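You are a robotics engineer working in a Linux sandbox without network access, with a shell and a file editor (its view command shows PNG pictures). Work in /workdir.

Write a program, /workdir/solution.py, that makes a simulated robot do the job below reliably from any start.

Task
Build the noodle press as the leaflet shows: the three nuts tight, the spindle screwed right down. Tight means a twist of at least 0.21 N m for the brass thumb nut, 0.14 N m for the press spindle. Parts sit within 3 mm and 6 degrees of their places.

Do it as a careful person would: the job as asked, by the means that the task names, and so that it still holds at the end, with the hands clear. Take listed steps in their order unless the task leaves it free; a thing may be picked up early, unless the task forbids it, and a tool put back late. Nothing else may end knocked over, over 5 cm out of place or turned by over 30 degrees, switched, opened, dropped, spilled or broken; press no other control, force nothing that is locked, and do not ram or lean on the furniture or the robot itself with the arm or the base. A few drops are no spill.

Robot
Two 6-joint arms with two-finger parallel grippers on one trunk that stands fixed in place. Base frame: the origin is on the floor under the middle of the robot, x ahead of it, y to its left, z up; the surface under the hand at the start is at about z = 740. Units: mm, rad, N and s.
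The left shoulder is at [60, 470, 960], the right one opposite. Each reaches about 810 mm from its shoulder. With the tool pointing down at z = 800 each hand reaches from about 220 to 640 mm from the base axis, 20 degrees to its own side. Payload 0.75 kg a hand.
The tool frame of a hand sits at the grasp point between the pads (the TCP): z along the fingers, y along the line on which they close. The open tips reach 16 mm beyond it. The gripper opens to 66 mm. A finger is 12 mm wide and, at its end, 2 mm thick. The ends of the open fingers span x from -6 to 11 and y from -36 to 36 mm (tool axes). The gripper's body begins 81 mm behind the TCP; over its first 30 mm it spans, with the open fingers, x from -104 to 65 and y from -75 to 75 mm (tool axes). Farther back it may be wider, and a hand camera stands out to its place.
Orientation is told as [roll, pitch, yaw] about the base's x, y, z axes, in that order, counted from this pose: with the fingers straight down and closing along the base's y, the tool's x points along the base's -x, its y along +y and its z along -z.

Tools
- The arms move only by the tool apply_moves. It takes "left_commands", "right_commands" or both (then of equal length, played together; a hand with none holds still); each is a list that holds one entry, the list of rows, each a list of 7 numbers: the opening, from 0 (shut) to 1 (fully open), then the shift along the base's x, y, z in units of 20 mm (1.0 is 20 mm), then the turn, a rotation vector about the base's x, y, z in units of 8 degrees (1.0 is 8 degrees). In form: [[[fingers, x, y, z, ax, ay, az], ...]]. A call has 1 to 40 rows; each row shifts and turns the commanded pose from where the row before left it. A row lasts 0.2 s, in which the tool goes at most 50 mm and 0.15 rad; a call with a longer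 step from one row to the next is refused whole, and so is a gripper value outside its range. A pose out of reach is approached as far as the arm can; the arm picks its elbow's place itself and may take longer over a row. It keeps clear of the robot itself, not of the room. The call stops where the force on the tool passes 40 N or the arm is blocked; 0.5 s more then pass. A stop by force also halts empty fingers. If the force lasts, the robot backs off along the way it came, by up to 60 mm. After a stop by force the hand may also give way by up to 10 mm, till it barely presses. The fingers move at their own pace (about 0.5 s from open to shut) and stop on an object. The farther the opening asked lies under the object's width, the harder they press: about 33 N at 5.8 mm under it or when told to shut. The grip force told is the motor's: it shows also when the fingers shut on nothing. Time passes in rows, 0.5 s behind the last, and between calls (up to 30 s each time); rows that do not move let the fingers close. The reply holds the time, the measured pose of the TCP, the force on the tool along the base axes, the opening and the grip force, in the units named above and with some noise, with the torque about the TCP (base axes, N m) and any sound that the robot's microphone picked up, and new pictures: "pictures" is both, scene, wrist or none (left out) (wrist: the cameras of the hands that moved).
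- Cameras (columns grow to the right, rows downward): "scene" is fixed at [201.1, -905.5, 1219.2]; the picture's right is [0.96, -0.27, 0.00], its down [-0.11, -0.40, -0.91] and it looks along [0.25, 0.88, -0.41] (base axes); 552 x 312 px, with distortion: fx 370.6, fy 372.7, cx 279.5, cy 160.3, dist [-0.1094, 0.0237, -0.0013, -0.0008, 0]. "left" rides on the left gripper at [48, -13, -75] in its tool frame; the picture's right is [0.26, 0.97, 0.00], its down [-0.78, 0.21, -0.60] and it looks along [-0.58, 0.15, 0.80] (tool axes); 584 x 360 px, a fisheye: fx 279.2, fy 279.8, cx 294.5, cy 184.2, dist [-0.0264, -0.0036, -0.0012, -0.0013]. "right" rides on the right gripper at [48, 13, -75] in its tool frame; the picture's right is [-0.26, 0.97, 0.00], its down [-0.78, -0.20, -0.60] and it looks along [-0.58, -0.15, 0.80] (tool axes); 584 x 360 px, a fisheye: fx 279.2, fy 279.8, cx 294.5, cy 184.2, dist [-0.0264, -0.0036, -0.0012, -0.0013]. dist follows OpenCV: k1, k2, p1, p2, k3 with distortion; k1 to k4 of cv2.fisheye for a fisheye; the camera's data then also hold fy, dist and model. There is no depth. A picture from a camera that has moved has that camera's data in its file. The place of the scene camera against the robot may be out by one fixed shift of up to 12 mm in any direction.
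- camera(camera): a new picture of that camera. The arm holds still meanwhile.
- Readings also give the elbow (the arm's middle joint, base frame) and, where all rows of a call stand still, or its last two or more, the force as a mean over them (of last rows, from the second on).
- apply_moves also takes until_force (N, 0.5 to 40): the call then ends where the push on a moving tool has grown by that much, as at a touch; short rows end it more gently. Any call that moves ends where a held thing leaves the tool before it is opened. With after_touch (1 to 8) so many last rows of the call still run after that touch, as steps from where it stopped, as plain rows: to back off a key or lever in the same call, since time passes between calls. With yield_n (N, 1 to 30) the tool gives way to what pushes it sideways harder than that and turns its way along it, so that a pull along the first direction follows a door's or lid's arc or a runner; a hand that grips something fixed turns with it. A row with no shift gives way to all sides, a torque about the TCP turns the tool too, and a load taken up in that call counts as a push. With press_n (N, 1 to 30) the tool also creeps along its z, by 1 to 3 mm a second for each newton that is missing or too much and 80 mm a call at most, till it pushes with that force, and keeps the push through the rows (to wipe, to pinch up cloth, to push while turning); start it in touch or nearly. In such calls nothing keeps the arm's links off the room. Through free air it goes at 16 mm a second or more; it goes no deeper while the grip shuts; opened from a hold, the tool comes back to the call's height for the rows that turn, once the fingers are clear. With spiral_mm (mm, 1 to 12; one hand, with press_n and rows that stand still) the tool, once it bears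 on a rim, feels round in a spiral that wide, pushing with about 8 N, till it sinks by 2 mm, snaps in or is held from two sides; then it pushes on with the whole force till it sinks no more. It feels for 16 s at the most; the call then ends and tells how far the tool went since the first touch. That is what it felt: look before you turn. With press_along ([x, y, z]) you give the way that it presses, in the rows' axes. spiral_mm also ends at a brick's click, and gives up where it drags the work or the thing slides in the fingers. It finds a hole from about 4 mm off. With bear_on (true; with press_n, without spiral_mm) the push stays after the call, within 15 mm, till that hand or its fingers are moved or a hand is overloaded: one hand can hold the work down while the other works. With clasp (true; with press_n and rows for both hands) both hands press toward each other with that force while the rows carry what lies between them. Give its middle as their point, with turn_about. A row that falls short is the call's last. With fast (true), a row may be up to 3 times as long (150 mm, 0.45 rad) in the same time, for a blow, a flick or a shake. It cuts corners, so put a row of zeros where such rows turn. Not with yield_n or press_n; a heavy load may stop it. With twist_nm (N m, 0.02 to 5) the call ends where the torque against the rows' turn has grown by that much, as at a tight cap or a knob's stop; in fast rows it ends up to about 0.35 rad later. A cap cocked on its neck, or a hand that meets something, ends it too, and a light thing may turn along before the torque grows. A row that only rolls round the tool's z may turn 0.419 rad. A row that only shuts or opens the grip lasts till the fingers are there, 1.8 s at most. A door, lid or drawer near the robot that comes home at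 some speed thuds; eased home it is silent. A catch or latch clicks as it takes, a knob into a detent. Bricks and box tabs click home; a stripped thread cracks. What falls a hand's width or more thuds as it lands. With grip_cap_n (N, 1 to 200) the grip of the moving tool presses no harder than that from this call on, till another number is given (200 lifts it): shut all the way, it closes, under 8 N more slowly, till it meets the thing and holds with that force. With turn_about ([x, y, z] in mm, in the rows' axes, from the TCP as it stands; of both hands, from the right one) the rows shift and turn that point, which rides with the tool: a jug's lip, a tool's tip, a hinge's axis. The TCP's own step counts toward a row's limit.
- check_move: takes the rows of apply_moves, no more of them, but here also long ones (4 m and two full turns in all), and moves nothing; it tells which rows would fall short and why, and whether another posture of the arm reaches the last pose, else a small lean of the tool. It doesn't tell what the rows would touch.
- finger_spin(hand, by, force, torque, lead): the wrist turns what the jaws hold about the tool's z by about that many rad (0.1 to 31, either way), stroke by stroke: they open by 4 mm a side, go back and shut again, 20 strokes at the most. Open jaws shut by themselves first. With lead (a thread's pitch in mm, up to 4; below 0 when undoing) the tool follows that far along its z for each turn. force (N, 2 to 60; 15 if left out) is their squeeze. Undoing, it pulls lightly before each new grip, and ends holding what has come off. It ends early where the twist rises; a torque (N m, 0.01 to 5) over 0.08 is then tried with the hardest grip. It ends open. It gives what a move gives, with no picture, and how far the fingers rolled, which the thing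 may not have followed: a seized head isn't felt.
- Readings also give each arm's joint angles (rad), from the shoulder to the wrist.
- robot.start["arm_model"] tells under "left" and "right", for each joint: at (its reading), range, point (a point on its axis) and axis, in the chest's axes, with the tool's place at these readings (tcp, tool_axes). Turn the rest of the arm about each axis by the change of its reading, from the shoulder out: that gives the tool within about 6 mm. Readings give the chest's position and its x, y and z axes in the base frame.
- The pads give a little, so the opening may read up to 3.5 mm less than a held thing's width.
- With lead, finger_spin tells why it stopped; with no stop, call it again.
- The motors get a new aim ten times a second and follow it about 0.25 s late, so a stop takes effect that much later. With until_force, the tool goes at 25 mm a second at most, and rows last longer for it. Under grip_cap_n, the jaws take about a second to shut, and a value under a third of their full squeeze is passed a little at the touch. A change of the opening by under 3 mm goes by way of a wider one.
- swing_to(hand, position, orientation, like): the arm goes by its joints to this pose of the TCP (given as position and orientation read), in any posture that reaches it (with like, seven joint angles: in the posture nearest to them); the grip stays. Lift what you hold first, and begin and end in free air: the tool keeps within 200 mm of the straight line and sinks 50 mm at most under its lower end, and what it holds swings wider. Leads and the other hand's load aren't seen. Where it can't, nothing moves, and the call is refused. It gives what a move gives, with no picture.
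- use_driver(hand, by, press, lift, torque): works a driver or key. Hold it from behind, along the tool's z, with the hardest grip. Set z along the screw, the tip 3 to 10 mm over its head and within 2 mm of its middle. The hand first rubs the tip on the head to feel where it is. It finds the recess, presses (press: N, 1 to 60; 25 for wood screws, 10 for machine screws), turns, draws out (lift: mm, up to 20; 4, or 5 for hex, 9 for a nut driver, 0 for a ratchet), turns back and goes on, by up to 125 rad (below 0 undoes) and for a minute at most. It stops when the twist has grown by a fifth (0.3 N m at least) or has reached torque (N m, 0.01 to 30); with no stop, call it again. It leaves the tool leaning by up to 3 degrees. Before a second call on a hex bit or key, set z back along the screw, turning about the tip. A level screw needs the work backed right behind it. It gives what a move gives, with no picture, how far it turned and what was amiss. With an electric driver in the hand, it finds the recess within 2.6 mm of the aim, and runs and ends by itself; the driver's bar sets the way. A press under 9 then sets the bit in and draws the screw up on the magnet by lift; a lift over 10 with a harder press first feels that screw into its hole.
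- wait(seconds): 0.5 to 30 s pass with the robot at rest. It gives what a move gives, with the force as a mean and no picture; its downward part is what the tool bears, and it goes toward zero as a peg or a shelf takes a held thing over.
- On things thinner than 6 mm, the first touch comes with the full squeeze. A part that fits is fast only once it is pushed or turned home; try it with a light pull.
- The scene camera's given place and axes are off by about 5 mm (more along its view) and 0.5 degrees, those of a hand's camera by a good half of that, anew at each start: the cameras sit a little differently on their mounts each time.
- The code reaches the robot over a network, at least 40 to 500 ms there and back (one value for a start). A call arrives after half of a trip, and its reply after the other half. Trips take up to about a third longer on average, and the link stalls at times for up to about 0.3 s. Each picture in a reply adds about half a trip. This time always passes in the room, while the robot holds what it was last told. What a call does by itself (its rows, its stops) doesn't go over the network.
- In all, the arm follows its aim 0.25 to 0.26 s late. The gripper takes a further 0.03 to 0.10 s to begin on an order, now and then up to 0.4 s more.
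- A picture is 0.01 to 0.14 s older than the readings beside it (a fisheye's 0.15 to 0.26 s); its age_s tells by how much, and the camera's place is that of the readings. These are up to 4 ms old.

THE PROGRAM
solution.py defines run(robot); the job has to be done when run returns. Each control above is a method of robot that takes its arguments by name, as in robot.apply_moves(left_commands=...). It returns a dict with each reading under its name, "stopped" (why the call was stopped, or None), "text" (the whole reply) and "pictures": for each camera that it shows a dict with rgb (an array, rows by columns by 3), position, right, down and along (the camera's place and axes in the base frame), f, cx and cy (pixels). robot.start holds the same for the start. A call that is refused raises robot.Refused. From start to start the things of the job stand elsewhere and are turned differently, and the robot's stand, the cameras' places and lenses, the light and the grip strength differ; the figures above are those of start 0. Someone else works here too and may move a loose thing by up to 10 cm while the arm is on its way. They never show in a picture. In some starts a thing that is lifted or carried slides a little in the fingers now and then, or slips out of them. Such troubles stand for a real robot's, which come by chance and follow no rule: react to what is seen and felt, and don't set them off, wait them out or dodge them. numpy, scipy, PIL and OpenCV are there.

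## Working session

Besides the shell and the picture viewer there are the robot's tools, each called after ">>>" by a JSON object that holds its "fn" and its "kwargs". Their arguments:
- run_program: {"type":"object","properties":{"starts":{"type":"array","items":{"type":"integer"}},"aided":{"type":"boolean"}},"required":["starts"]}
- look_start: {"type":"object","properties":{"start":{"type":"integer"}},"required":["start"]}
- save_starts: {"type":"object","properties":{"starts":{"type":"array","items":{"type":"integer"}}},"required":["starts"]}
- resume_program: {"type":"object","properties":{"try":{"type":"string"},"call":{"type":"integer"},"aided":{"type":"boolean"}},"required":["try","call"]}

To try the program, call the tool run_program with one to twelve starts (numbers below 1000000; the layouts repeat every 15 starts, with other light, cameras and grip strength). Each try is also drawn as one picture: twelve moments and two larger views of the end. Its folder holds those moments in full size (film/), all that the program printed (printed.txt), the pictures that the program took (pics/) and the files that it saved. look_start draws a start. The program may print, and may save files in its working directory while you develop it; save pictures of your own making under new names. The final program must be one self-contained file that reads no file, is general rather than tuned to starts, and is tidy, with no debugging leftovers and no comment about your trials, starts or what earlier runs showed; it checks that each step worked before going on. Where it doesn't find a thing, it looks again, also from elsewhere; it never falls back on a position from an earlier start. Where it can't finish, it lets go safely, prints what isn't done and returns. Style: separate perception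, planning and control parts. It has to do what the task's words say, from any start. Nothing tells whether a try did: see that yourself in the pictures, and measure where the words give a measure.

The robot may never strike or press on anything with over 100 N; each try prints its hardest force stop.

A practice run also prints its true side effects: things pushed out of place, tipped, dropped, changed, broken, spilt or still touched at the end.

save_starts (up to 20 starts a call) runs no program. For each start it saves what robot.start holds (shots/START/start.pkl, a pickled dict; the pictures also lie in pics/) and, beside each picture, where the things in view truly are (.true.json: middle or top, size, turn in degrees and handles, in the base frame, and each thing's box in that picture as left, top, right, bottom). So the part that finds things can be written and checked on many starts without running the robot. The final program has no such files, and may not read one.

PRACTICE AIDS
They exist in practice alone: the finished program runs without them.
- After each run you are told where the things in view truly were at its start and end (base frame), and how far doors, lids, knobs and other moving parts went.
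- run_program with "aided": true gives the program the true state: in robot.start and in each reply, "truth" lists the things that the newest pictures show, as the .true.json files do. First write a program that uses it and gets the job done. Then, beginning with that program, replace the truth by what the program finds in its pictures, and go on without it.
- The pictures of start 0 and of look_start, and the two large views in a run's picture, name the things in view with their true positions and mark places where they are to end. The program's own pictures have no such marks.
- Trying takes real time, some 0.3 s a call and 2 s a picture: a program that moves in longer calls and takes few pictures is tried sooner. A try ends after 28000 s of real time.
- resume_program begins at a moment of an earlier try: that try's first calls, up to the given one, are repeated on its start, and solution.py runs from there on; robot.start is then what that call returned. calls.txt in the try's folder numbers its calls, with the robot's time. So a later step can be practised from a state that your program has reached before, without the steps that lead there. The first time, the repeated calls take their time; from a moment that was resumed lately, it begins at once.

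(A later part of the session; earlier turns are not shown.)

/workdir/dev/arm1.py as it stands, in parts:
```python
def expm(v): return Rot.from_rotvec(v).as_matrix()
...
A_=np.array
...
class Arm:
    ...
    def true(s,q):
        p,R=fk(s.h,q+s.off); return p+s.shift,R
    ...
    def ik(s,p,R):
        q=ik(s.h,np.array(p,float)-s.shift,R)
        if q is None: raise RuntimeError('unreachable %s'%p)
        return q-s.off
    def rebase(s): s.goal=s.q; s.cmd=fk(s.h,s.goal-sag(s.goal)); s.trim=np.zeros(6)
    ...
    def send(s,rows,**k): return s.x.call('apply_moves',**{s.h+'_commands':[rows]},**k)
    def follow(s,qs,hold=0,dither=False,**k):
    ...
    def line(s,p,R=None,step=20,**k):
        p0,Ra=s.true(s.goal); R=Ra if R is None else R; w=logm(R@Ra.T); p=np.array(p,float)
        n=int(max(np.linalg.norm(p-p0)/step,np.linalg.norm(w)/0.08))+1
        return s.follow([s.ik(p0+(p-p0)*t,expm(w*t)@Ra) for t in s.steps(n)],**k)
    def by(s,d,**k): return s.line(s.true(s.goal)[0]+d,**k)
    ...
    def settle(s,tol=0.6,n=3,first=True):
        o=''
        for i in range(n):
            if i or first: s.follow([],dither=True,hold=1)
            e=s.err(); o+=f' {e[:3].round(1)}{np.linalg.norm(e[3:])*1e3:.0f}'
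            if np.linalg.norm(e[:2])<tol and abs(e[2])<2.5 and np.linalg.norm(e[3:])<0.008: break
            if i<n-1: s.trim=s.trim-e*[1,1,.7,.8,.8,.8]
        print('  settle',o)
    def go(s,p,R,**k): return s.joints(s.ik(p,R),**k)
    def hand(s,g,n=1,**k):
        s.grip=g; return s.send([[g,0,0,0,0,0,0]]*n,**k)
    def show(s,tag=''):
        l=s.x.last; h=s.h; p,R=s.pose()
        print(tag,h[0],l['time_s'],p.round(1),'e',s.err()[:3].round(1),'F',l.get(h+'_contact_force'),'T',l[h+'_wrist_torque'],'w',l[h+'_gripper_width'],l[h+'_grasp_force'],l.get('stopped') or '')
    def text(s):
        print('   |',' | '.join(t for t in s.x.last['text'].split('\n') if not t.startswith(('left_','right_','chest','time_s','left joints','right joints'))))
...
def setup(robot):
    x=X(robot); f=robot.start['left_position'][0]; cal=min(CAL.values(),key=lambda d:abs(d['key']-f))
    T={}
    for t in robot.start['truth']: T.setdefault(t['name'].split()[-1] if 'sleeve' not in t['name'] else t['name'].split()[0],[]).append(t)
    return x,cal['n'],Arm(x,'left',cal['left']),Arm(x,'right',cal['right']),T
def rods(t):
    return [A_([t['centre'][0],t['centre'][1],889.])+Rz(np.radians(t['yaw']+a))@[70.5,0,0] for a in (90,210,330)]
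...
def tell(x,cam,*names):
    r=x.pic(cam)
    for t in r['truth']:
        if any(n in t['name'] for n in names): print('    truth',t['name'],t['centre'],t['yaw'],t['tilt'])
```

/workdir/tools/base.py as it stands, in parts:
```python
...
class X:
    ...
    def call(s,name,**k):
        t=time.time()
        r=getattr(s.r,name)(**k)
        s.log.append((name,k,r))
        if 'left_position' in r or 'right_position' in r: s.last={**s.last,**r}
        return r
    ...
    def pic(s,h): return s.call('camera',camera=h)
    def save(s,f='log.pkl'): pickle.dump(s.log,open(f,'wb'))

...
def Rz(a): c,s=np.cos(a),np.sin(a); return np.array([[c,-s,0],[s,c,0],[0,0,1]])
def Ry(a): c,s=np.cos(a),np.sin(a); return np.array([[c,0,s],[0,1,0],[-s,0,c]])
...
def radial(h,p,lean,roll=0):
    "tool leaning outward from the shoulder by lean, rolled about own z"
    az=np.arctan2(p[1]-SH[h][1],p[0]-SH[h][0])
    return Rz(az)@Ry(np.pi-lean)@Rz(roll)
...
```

View /workdir/view/a.png

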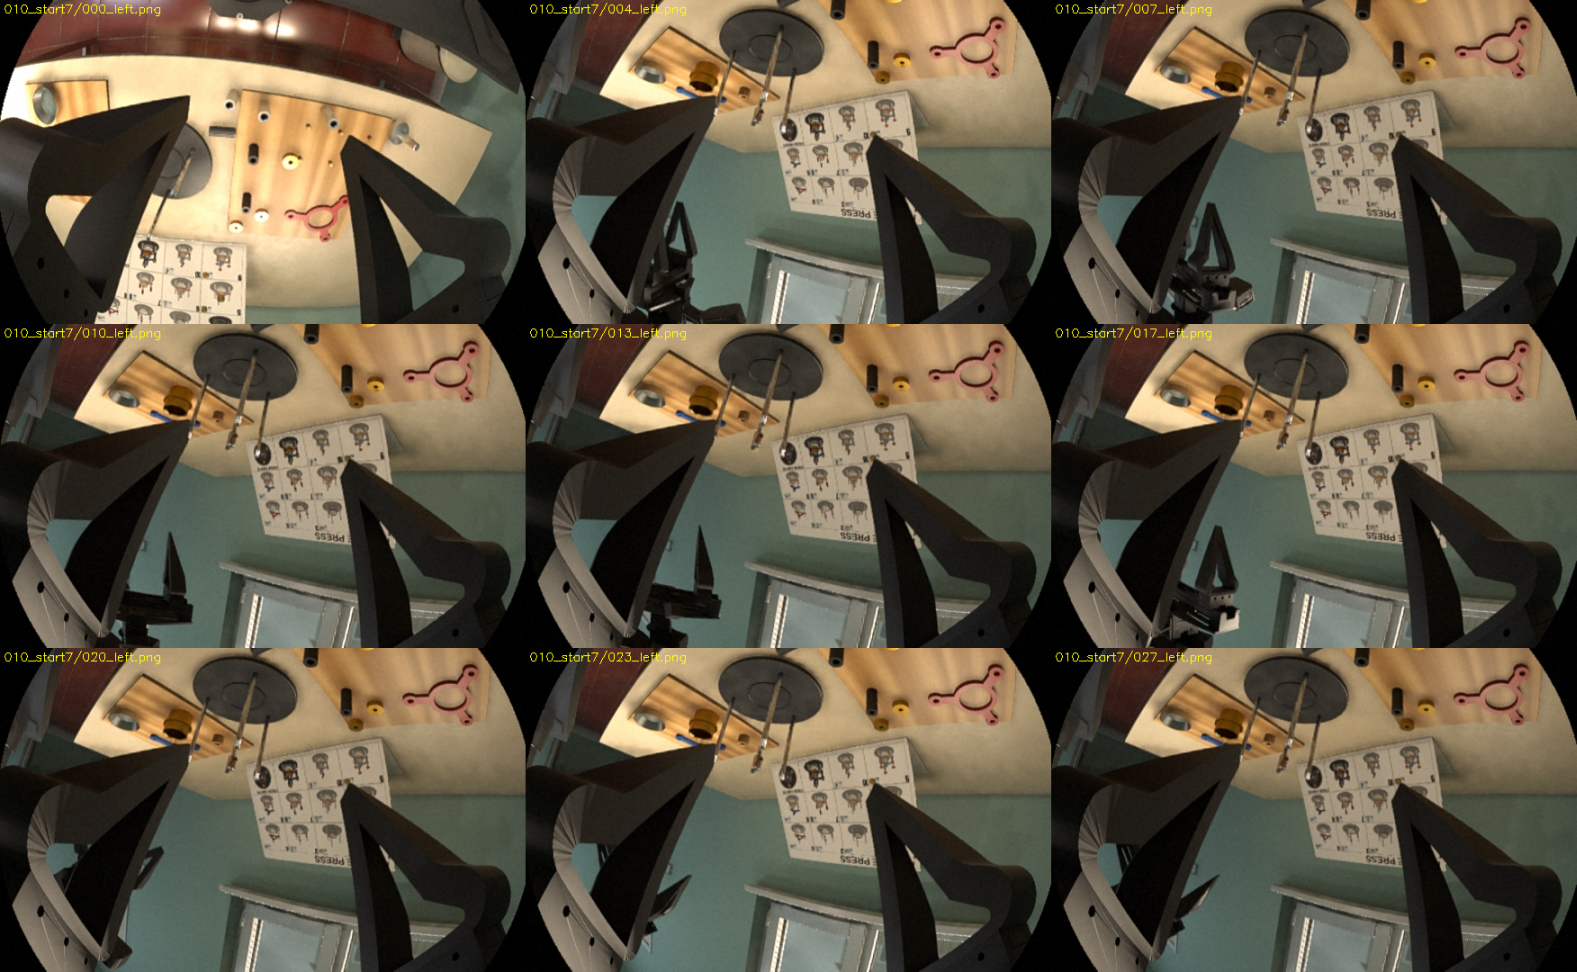

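```bash
cd /workdir; cat > /tmp/e8.py <<'E'
def run(robot):
    x,n,l,r,T=setup(robot); print('start',n)
    try: globals()['t%d'%n](x,l,r,T)
    finally: x.save()
def park(a):
    p=[250,430*(1 if a.h=='left' else -1),1050]; a.go(p,radial(a.h,p,0))
def t7(x,l,r,T):
    p=A_([470,-70,990.])
    pl=A_([345,110,1090.]); l.go(pl,radial('left',pl,0.85))
    for lean,roll in ((0,0),(0,0.45),(0,-1.1),(0,2.0),(0,-2.7),(0.9,0),(0.9,1.5),(0.9,-1.5)):
        q=p+[0,0,50*(lean>0)]; r.go(q,radial('right',q,lean,roll),hold=2); x.pic('left')
    p=A_([470,-70,1080.])
    for roll in (0,1.2,-1.2): r.go(p,Rz(2.0)@Ry(np.pi/2+.3)@Rz(roll),hold=2); x.pic('left')
def t3(x,l,r,T):
    park(l); rod=rods(T['foot'][0])[2]; p=rod+[0,0,-55]; R=radial('right',p,0.6)
    r.go(p-R[:,2]*60,R); r.settle(); r.line(p); r.hand(0); r.show('grip')
    for i in range(5):
        r.by([-30,16,0],step=8,hold=2); r.show('pull'); tell(x,'scene','foot')
    r.hand(1); r.rebase(); r.by(-R[:,2]*70); tell(x,'right','foot')
def pick(a,p,R,w=0.6):
    a.grip=w; a.go(p+[0,0,70],R); a.settle(n=2); x=a.x; x.pic(a.h); a.line(p); a.show('at'); a.hand(0); a.show('grip'); x.pic(a.h); a.line([p[0],p[1],960]); a.show('lift')
def truth(x,cam,name,near):
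    r=x.pic(cam); t=min([t for t in r['truth'] if name in t['name']],key=lambda t:np.linalg.norm(A_(t['centre'])-near)); print('    truth',t['centre'],t['yaw'],t['tilt']); return A_(t['centre'])
def t8(x,l,r,T,off=(0,0,0)):
    park(r); RD=rods(T['foot'][0]); t=min(T['nut'],key=lambda t:t['centre'][0])
    p=A_(t['centre'])+[0,0,11]; pick(l,p,radial('left',p,0),0.8)
    g=RD[1]+[0,0,19.5]; l.go(g+[0,0,8],radial('left',g,0)); l.settle(); c=truth(x,'left','nut',g)
    l.by((RD[1]-c)*[1,1,0]+off); l.settle(); truth(x,'left','nut',g)
    l.by([0,0,-20],step=4,hold=2); l.show('ins'); truth(x,'left','nut',g)
    if off[0]:
        l.send([[0,0,0,0,0,0,0]]*2,press_n=5,spiral_mm=4,press_along=[0,0,-1]); l.rebase(); l.show('spiral'); l.text(); truth(x,'left','nut',g)
        x.call('finger_spin',hand='left',by=6,force=15,torque=0.3,lead=1.25); l.rebase(); l.show('spin'); l.text(); truth(x,'left','nut',g)
        x.call('finger_spin',hand='left',by=31,force=15,torque=0.3,lead=1.25); l.rebase(); l.show('spin'); l.text(); truth(x,'left','nut',g)
    else:
        def roll(a,dz=0,**k):
            n=int(abs(a)/.4)+1; q=l.goal.copy(); p,R=l.true(q)
            r=l.follow([l.ik(p+[0,0,dz*t],R@Rz(a*t)) for t in np.arange(1,n+1)/n],**k); l.show('roll %.1f'%a)
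        roll(2.6,twist_nm=0.3); truth(x,'left','nut',g)
        for i in range(9):
            l.hand(0.56); roll(-5.2); l.hand(0); roll(5.2,-1,twist_nm=0.3); truth(x,'left','nut',g)
            if x.last['stopped']: break
    l.hand(1); l.by([0,0,50]); tell(x,'left','nut','foot')
def t2(x,l,r,T): t8(x,l,r,T,(2.5,0,0))
E
cat tools/base.py dev/cal.py dev/arm1.py /tmp/e8.py > solution.py
```

```text
(no output)
```

>>> {"fn": "run_program", "kwargs": {"starts": [2,3,7,8], "aided": true}}

```text
start 2: the program ran to its end; ended at 130 s after 29 calls; force stops 0; side effects: none; picture: runs/011_start2/film.png
truly, at the start (base frame, mm): iron press foot middle [415.0, -50.0, 814.0], turned -90.0 degrees; catch dish middle [274.0, -429.0, 761.0], turned -62.0 degrees; long steel sleeve middle [288.0, 184.0, 780.0], turned 116.0 degrees; short black sleeve middle [470.0, 375.0, 762.0], turned 133.0 degrees; long steel sleeve middle [388.0, 200.0, 780.0], turned -79.0 degrees; short black sleeve middle [343.0, 114.0, 772.0], turned -61.0 degrees; long steel sleeve middle [274.0, 356.0, 780.0], turned -56.0 degrees; short black sleeve middle [391.0, 322.0, 772.0], turned 36.0 degrees; red cup holder middle [487.0, 262.0, 754.0], turned -90.0 degrees; brass noodle cup middle [255.0, -245.0, 775.0], turned 28.0 degrees; piston middle [382.0, 389.0, 771.0], turned -134.0 degrees; blue bridge middle [461.0, -364.0, 762.0], turned 17.0 degrees; brass thumb nut middle [562.0, 145.0, 757.0], turned -25.0 degrees; brass thumb nut middle [482.0, 128.0, 757.0], turned -5.0 degrees; brass thumb nut middle [416.0, 152.0, 757.0], turned 3.0 degrees; press spindle middle [504.0, -213.0, 782.0], turned 30.0 degrees
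truly, at the end (base frame, mm): iron press foot middle [415.0, -49.0, 814.0], turned -90.0 degrees; catch dish middle [274.0, -429.0, 761.0], turned -62.0 degrees; long steel sleeve middle [288.0, 184.0, 780.0], turned 116.0 degrees; short black sleeve middle [470.0, 375.0, 762.0], turned 133.0 degrees; long steel sleeve middle [388.0, 200.0, 780.0], turned -79.0 degrees; short black sleeve middle [343.0, 114.0, 772.0], turned -61.0 degrees; long steel sleeve middle [274.0, 356.0, 780.0], turned -56.0 degrees; short black sleeve middle [391.0, 322.0, 772.0], turned 36.0 degrees; red cup holder middle [487.0, 262.0, 754.0], turned -90.0 degrees; brass noodle cup middle [255.0, -245.0, 775.0], turned 28.0 degrees; piston middle [382.0, 389.0, 771.0], turned -134.0 degrees; blue bridge middle [461.0, -364.0, 762.0], turned 17.0 degrees; brass thumb nut middle [562.0, 145.0, 757.0], turned -25.0 degrees; brass thumb nut middle [482.0, 128.0, 757.0], turned -5.0 degrees; brass thumb nut middle [380.0, 11.0, 889.0], turned -102.0 degrees; press spindle middle [504.0, -213.0, 782.0], turned 30.0 degrees
start 2
  settle  [-1.4 -0.2 -2.1]7 [ 0.1 -0.9 -1.1]3
at l 12.6 [416.1 152.5 769.2] e [0.1 0.5 1.2] F [0.0, -1.0, 0.7] T [0.01, 0.06, -0.03] w 53.0 0.2 
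grip l 14.1 [414.5 153.2 767.4] e [-1.5  1.2 -0.6] F [-1.6, 1.2, 2.0] T [-0.05, -0.11, 0.01] w 27.3 31.4 
lift l 16.9 [415.5 151.7 957.4] e [-0.5 -0.3 -2.6] F [-0.7, -0.1, -2.6] T [-0.03, -0.06, 0.06] w 27.3 31.0 
  settle  [ 0.8  0.2 -4.7]4 [-0.8  0.5  0.2]7 [1.1 0.4 2.1]6
    truth [381.0, 10.0, 909.0] -9.0 0
  settle  [0.8 0.3 1.5]5 [-0.3  0.3 -1.7]5
    truth [381.0, 11.0, 905.0] -10.0 0
ins l 33.4 [381.6  11.3 906.1] e [ 0.6 -0.8  9.6] F [1.7, -1.5, 9.8] T [0.14, 0.14, 0.02] w 27.3 30.8 
    truth [382.0, 10.0, 897.0] -10.0 0
spiral l 38.7 [379.2  12.9 900.5] e [0. 0. 0.] F [-2.9, 3.7, -3.8] T [-0.06, -0.07, 0.0] w 27.3 31.2 stopped in row 2 (left hand): it sank and bears again, or is held from two sides; the commanded pose is now the measured one
   | the left tool went since the first touch: [-2.2, 1.4, -5.6] | stopped in row 2 (left hand): it sank and bears again, or is held from two sides; the commanded pose is now the measured one
    truth [380.0, 11.0, 891.0] -10.0 0
spin l 67.0 [379.9  11.7 892.7] e [0. 0. 0.] F [1.7, -2.1, 2.3] T [0.01, 0.1, 0.03] w 27.7 13.5 the arm has no room for the strokes
   | fingers rolled: 2.67 | strokes: 5 | stopped: the arm has no room for the strokes
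    truth [380.0, 11.0, 890.0] -159.0 0
spin l 126.8 [380.5  10.9 885.5] e [0. 0. 0.] F [2.5, -4.5, 0.2] T [0.03, 0.04, 0.02] w 40.6 0.0 
   | fingers rolled: 4.747 | strokes: 7
    truth [380.0, 11.0, 889.0] -102.0 0
    truth iron press foot [415.0, -49.0, 814.0] -90.0 0
    truth brass thumb nut [562.0, 145.0, 757.0] -25.0 0
    truth brass thumb nut [482.0, 128.0, 757.0] -5.0 0
    truth brass thumb nut [380.0, 11.0, 889.0] -102.0 0

start 3: the program ran to its end; ended at 29 s after 20 calls; force stops 0; side effects: none; picture: runs/011_start3/film.png
truly, at the start (base frame, mm): iron press foot middle [475.0, -14.0, 814.0], turned -91.0 degrees; catch dish middle [362.0, -403.0, 761.0], turned 125.0 degrees; long steel sleeve middle [302.0, 426.0, 770.0], turned -12.0 degrees; short black sleeve middle [370.0, 293.0, 772.0], turned -96.0 degrees; long steel sleeve middle [418.0, 417.0, 770.0], turned 69.0 degrees; short black sleeve middle [295.0, 289.0, 772.0], turned -47.0 degrees; long steel sleeve middle [597.0, 114.0, 770.0], turned -84.0 degrees; short black sleeve middle [615.0, 75.0, 762.0], turned -100.0 degrees; red cup holder middle [539.0, 269.0, 754.0], turned 178.0 degrees; brass noodle cup middle [407.0, -175.0, 775.0], turned 34.0 degrees; piston middle [307.0, 368.0, 781.0], turned 177.0 degrees; blue bridge middle [606.0, -391.0, 762.0], turned -103.0 degrees; brass thumb nut middle [580.0, 167.0, 757.0], turned -90.0 degrees; brass thumb nut middle [521.0, 130.0, 757.0], turned 26.0 degrees; brass thumb nut middle [450.0, 167.0, 757.0], turned -90.0 degrees; press spindle middle [540.0, -172.0, 782.0], turned -90.0 degrees
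truly, at the end (base frame, mm): iron press foot middle [396.0, -14.0, 814.0], turned -149.0 degrees; catch dish middle [362.0, -403.0, 761.0], turned 125.0 degrees; long steel sleeve middle [302.0, 426.0, 770.0], turned -12.0 degrees; short black sleeve middle [370.0, 293.0, 772.0], turned -96.0 degrees; long steel sleeve middle [418.0, 417.0, 770.0], turned 69.0 degrees; short black sleeve middle [295.0, 289.0, 772.0], turned -47.0 degrees; long steel sleeve middle [597.0, 114.0, 770.0], turned -84.0 degrees; short black sleeve middle [615.0, 75.0, 762.0], turned -100.0 degrees; red cup holder middle [539.0, 269.0, 754.0], turned 178.0 degrees; brass noodle cup middle [407.0, -175.0, 775.0], turned 34.0 degrees; piston middle [307.0, 368.0, 781.0], turned 177.0 degrees; blue bridge middle [606.0, -391.0, 762.0], turned -103.0 degrees; brass thumb nut middle [580.0, 167.0, 757.0], turned -90.0 degrees; brass thumb nut middle [521.0, 130.0, 757.0], turned 26.0 degrees; brass thumb nut middle [450.0, 167.0, 757.0], turned -90.0 degrees; press spindle middle [540.0, -172.0, 782.0], turned -90.0 degrees
start 3
  settle  [-1.3  0.3 -3.3]9 [ 1.1 -0.9 -1.5]6 [-0.4 -0.5 -1.7]6
grip r 15.1 [441.1 -74.1 837.6] e [2.4 0.3 3.6] F [-3.1, -5.1, 1.6] T [-0.13, -0.07, -0.07] w 7.8 32.4 
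pull r 17.1 [432.3 -75.  837. ] e [ 23.6 -16.6   3. ] F [13.2, 2.8, -4.1] T [0.04, -0.18, 0.0] w 7.8 32.2 
    truth iron press foot [471.0, -17.0, 814.0] -95.0 0
pull r 19.3 [410.8 -68.5 836.5] e [ 32.1 -26.1   2.5] F [8.6, -3.2, -0.9] T [-0.14, -0.09, 0.12] w 7.8 32.5 
    truth iron press foot [458.0, -18.0, 814.0] -104.0 0
pull r 21.5 [382.5 -52.2 836. ] e [ 33.8 -25.8   2. ] F [8.0, -7.7, 2.2] T [0.04, -0.05, -0.01] w 7.8 32.0 
    truth iron press foot [440.0, -14.0, 815.0] -118.0 0
pull r 23.7 [357.2 -36.8 835.6] e [ 38.5 -26.4   1.6] F [10.1, -1.8, -7.9] T [0.14, -0.02, 0.17] w 7.8 31.8 
    truth iron press foot [422.0, -13.0, 814.0] -131.0 0
pull r 25.9 [330.  -18.5 834.9] e [ 41.3 -24.1   0.9] F [9.0, -5.0, -4.2] T [-0.01, -0.1, 0.11] w 7.8 31.4 
    truth iron press foot [399.0, -13.0, 814.0] -147.0 0
    truth iron press foot [396.0, -14.0, 814.0] -149.0 0

start 7: the program crashed; ended at 4 s after 1 calls; force stops 0; side effects: none; picture: runs/011_start7/film.png
truly, at the start (base frame, mm): iron press foot middle [497.0, -57.0, 814.0], turned -87.0 degrees; catch dish middle [385.0, -351.0, 761.0], turned -176.0 degrees; long steel sleeve middle [358.0, 116.0, 780.0], turned -6.0 degrees; short black sleeve middle [442.0, 111.0, 772.0], turned -95.0 degrees; long steel sleeve middle [351.0, 64.0, 770.0], turned 63.0 degrees; short black sleeve middle [420.0, 52.0, 749.0], turned -177.0 degrees; long steel sleeve middle [351.0, 219.0, 780.0], turned 11.0 degrees; short black sleeve middle [554.0, 112.0, 772.0], turned 129.0 degrees; red cup holder middle [580.0, 291.0, 754.0], turned 57.0 degrees; brass noodle cup middle [476.0, -226.0, 775.0], turned -62.0 degrees; piston middle [363.0, 383.0, 776.0], turned -35.0 degrees; blue bridge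 middle [547.0, -387.0, 762.0], turned 94.0 degrees; brass thumb nut middle [639.0, 98.0, 757.0], turned -33.0 degrees; brass thumb nut middle [595.0, 148.0, 757.0], turned -179.0 degrees; brass thumb nut middle [454.0, 179.0, 757.0], turned 170.0 degrees; press spindle middle [649.0, -222.0, 782.0], turned 33.0 degrees
truly, at the end (base frame, mm): iron press foot middle [497.0, -57.0, 814.0], turned -87.0 degrees; catch dish middle [385.0, -351.0, 761.0], turned -176.0 degrees; long steel sleeve middle [358.0, 116.0, 780.0], turned -6.0 degrees; short black sleeve middle [442.0, 111.0, 772.0], turned -95.0 degrees; long steel sleeve middle [351.0, 64.0, 770.0], turned 63.0 degrees; short black sleeve middle [420.0, 52.0, 749.0], turned -177.0 degrees; long steel sleeve middle [351.0, 219.0, 780.0], turned 11.0 degrees; short black sleeve middle [554.0, 112.0, 772.0], turned 129.0 degrees; red cup holder middle [580.0, 291.0, 754.0], turned 57.0 degrees; brass noodle cup middle [476.0, -226.0, 775.0], turned -62.0 degrees; piston middle [363.0, 383.0, 776.0], turned -35.0 degrees; blue bridge middle [547.0, -387.0, 762.0], turned 94.0 degrees; brass thumb nut middle [639.0, 98.0, 757.0], turned -33.0 degrees; brass thumb nut middle [595.0, 148.0, 757.0], turned -179.0 degrees; brass thumb nut middle [454.0, 179.0, 757.0], turned 170.0 degrees; press spindle middle [649.0, -222.0, 782.0], turned 33.0 degrees
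start 7
Traceback (most recent call last):
  File "solution.py", line 152, in run
    try: globals()['t%d'%n](x,l,r,T)
         ~~~~~~~~~~~~~~~~~~^^^^^^^^^
  File "solution.py", line 160, in t7
    q=p+[0,0,50*(lean>0)]; r.go(q,radial('right',q,lean,roll),hold=2); x.pic('left')
                           ~~~~^^^^^^^^^^^^^^^^^^^^^^^^^^^^^^^^^^^^^^
  File "solution.py", line 128, in go
    def go(s,p,R,**k): return s.joints(s.ik(p,R),**k)
                                       ~~~~^^^^^
  File "solution.py", line 90, in ik
    if q is None: raise RuntimeError('unreachable %s'%p)
                  ^^^^^^^^^^^^^^^^^^^^^^^^^^^^^^^^^^^^^^
RuntimeError: unreachable [470. -70. 990.]

start 8: the program crashed; ended at 31 s after 20 calls; force stops 0; side effects: sp nut3 is still touched; picture: runs/011_start8/film.png
truly, at the start (base frame, mm): iron press foot middle [415.0, -50.0, 814.0], turned -90.0 degrees; catch dish middle [299.0, -400.0, 761.0], turned -123.0 degrees; long steel sleeve middle [285.0, 141.0, 780.0], turned 42.0 degrees; short black sleeve middle [341.0, 115.0, 772.0], turned 28.0 degrees; long steel sleeve middle [369.0, 414.0, 770.0], turned 130.0 degrees; short black sleeve middle [415.0, 380.0, 749.0], turned -2.0 degrees; long steel sleeve middle [412.0, 238.0, 780.0], turned -55.0 degrees; short black sleeve middle [596.0, 117.0, 761.0], turned 95.0 degrees; red cup holder middle [531.0, 305.0, 754.0], turned -22.0 degrees; brass noodle cup middle [294.0, -204.0, 775.0], turned 4.0 degrees; piston middle [288.0, 383.0, 776.0], turned 119.0 degrees; blue bridge middle [467.0, -417.0, 762.0], turned -166.0 degrees; brass thumb nut middle [547.0, 41.0, 747.0], turned -42.0 degrees; brass thumb nut middle [465.0, 117.0, 757.0], turned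 -90.0 degrees; brass thumb nut middle [390.0, 154.0, 757.0], turned 38.0 degrees; press spindle middle [470.0, -214.0, 782.0], turned 103.0 degrees
truly, at the end (base frame, mm): iron press foot middle [415.0, -50.0, 814.0], turned -90.0 degrees; catch dish middle [299.0, -400.0, 761.0], turned -123.0 degrees; long steel sleeve middle [285.0, 141.0, 780.0], turned 42.0 degrees; short black sleeve middle [341.0, 115.0, 772.0], turned 28.0 degrees; long steel sleeve middle [369.0, 414.0, 770.0], turned 130.0 degrees; short black sleeve middle [415.0, 380.0, 749.0], turned -2.0 degrees; long steel sleeve middle [412.0, 238.0, 780.0], turned -55.0 degrees; short black sleeve middle [596.0, 117.0, 761.0], turned 95.0 degrees; red cup holder middle [531.0, 305.0, 754.0], turned -22.0 degrees; brass noodle cup middle [294.0, -204.0, 775.0], turned 4.0 degrees; piston middle [288.0, 383.0, 776.0], turned 119.0 degrees; blue bridge middle [467.0, -417.0, 762.0], turned -166.0 degrees; brass thumb nut middle [547.0, 41.0, 747.0], turned -42.0 degrees; brass thumb nut middle [465.0, 117.0, 757.0], turned -90.0 degrees; brass thumb nut middle [380.0, 11.0, 891.0], turned 23.0 degrees; press spindle middle [470.0, -214.0, 782.0], turned 103.0 degrees
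start 8
  settle  [-1.4  0.4 -2.3]8 [ 1.3  0.3 -0.5]2
at l 11.5 [392.7 153.5 769.8] e [ 2.7 -0.5  1.8] F [0.7, -0.8, 1.7] T [0.02, 0.05, -0.04] w 53.0 0.1 
grip l 13.1 [391.6 154.7 768.2] e [1.6 0.7 0.2] F [-0.7, 1.6, 4.5] T [0.03, 0.04, 0.04] w 27.7 33.9 
lift l 16.0 [391.9 153.9 957. ] e [ 1.9 -0.1 -3. ] F [0.0, -0.4, -2.9] T [0.03, -0.01, 0.04] w 27.7 32.9 
  settle  [ 0.7  1.4 -5.6]12 [-0.2 -0.2 -2.2]3
    truth [380.0, 12.0, 904.0] 25.0 0
  settle  [-0.  -2.   2.3]7 [ 0.1 -0.2 -1.9]3
    truth [380.0, 11.0, 904.0] 25.0 0
ins l 30.8 [380.1   9.4 901.4] e [ 0.6 -0.7  4.9] F [1.7, -3.4, 8.3] T [0.17, 0.01, 0.01] w 27.3 32.8 
    truth [380.0, 11.0, 891.0] 23.0 0
Traceback (most recent call last):
  File "solution.py", line 152, in run
    try: globals()['t%d'%n](x,l,r,T)
         ~~~~~~~~~~~~~~~~~~^^^^^^^^^
  File "solution.py", line 187, in t8
    roll(2.6,twist_nm=0.3); truth(x,'left','nut',g)
    ~~~~^^^^^^^^^^^^^^^^^^
  File "solution.py", line 186, in roll
    r=l.follow([l.ik(p+[0,0,dz*t],R@Rz(a*t)) for t in np.arange(1,n+1)/n],**k); l.show('roll %.1f'%a)
  File "solution.py", line 104, in follow
    r=s.send(rows[i:i+40],**k)
  File "solution.py", line 96, in send
    def send(s,rows,**k): return s.x.call('apply_moves',**{s.h+'_commands':[rows]},**k)
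                                 ~~~~~~~~^^^^^^^^^^^^^^^^^^^^^^^^^^^^^^^^^^^^^^^^^^^^^^
  File "solution.py", line 14, in call
    r=getattr(s.r,name)(**k)
Refused: row 1 steps farther than a row can; nothing moved
```

```bash
cd /workdir; cat >> dev/arm1.py <<'E'
def park(a):
    p=[250,430*(1 if a.h=='left' else -1),1050]; a.go(p,radial(a.h,p,0))
def truth(x,cam,name,near):
    r=x.pic(cam); c=[t for t in r['truth'] if name in t['name']]
    if not c: print('    truth none'); return
    t=min(c,key=lambda t:np.linalg.norm(A_(t['centre'])-near)); print('    truth',name,t['centre'],t['yaw'],t['tilt']); return A_(t['centre'])
def roll(a,ang,hold=0,**k):
    n=int(abs(ang)/.41)+1; z=a.cmd[1][:,2]; rows=[[a.grip,0.,0.,0.,*[float(v) for v in np.degrees(z*ang/n)/8]]]*n+[[a.grip,0,0,0,0,0,0]]*hold
    r=a.send(rows,**k); a.cmd=(a.cmd[0],a.cmd[1]@Rz(ang)); a.goal=a.goal+[0,0,0,0,0,ang*(1 if a.h=='right' else -1)]
    if r['stopped']: a.rebase()
def run(robot):
    x,n,l,r,T=setup(robot); print('start',n)
    try: globals()['t%d'%n](x,l,r,T)
    finally: x.save()
E
cat > /tmp/e9.py <<'E'
def t7(x,l,r,T):
    p=A_([430,-90,980.])
    pl=A_([325,100,1080.]); l.go(pl,radial('left',pl,0.85))
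    for lean,rl in ((0,0),(0,0.45),(0,-1.1),(0,2.0),(0,-2.7),(0.9,0),(0.9,1.5),(0.9,-1.5)):
        q=p+A_([40,40,50])*(lean>0); r.go(q,radial('right',q,lean,rl),hold=2); x.pic('left')
    p=A_([470,-40,1040.])
    for rl in (0,1.2,-1.2): r.go(p,Rz(1.7)@Ry(np.pi/2+.2)@Rz(rl),hold=2); x.pic('left')
def pick(a,p,R,w=0.6,name=''):
    a.grip=w; a.go(p-R[:,2]*60,R); a.settle(n=2); x=a.x; x.pic(a.h); a.line(p,hold=2); a.show('at'); a.hand(0); a.show('grip'); truth(x,a.h,name,p); a.line([p[0],p[1],930],hold=2); a.show('lift'); truth(x,a.h,name,p)
def back(a,p,R,w,name):
    a.by([0,0,-60],step=40); a.by([0,0,60],step=40); truth(a.x,a.h,name,p); a.line(p+[0,0,1],hold=2); a.hand(w); a.line(p-R[:,2]*80); truth(a.x,a.h,name,p); a.by([0,0,80])
def best(a,p,Rs):
    return min(Rs,key=lambda R:abs(ik(a.h,p,R)[5]) if ik(a.h,p+[0,0,170],R) is not None else 99)
def down(az): return Rz(az)@Ry(np.pi)
def t8(x,l,r,T):
    park(r); RD=rods(T['foot'][0]); t=min(T['nut'],key=lambda t:t['centre'][0])
    p=A_(t['centre'])+[0,0,11]; pick(l,p,radial('left',p,0),0.8,'nut')
    g=RD[1]+[0,0,19.5]; l.go(g+[0,0,8],radial('left',g,0)); l.settle(); c=truth(x,'left','nut',g)
    l.by((RD[1]-c)*[1,1,0]); l.settle()
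    l.by([0,0,-18],step=4,hold=2); l.show('ins'); truth(x,'left','nut',g)
    roll(l,2.8,twist_nm=0.3); l.show('roll'); truth(x,'left','nut',g)
    for i in range(9):
        l.hand(0.56); l.by([0,0,-1]); roll(l,-5.6); l.show('back'); l.hand(0); roll(l,5.6,twist_nm=0.3); l.show('roll'); s=x.last['stopped']; truth(x,'left','nut',g)
        if s: break
    l.hand(1); l.by([0,0,50]); tell(x,'left','nut','foot')
def t2(x,l,r,T):
    park(r); t=T['holder'][0]; c=A_(t['centre'])-Rz(np.radians(t['yaw']))@[0,18.5,0]
    for rad,angs,dz in ((49,(90,210,330),np.pi),(34.3,(30,150,270),np.pi/2)):
        a=np.radians(t['yaw']+min(angs,key=lambda a:np.cos(np.radians(t['yaw']+a+30)))); p=c+Rz(a)@[rad,0,0]+[0,0,13.5]
        R=best(l,p,[down(a+dz),down(a+dz+np.pi)]); pick(l,p,R,0.5,'holder'); back(l,p,R,0.5,'holder')
    p=A_(T['piston'][0]['centre'])+[0,0,27]; R=radial('left',p,0); pick(l,p,R,.6,'piston'); back(l,p,R,.6,'piston')
def t3(x,l,r,T):
    park(l); c=A_(T['dish'][0]['centre'])
    for lean in (0.42,0.):
        a=np.pi*.5; u=Rz(a)@[1,0,0]; R=expm(np.cross([0,0,1],u)*lean)@down(a-np.pi/2); p=c+u*43.5+[0,0,11.5]-R[:,2]*3; pick(r,p,R,0.4,'dish'); back(r,p,R,.4,'dish')
        c=truth(x,'right','dish',c)
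    p=A_(T['cup'][0]['centre'])+[0,0,26]; R=radial('right',p,0); pick(r,p,R,1,'cup'); back(r,p,R,1,'cup')
    p=A_(T['spindle'][0]['centre'])+[0,0,28]; R=best(r,p,[down(np.radians(T['spindle'][0]['yaw']+a)) for a in (90,270)])
    if ik('right',p+[0,0,130],R) is not None: pick(r,p,R,.7,'spindle'); back(r,p,R,.7,'spindle')
    t=T['bridge'][0]; p=A_(t['centre'])-Rz(np.radians(t['yaw']))@[0,18.5,0]+[0,0,15]; R=radial('right',p,0.2); pick(r,p,R,.8,'bridge'); back(r,p,R,.8,'bridge')
E
cat tools/base.py dev/cal.py dev/arm1.py /tmp/e9.py > solution.py
```

```text
(no output)
```

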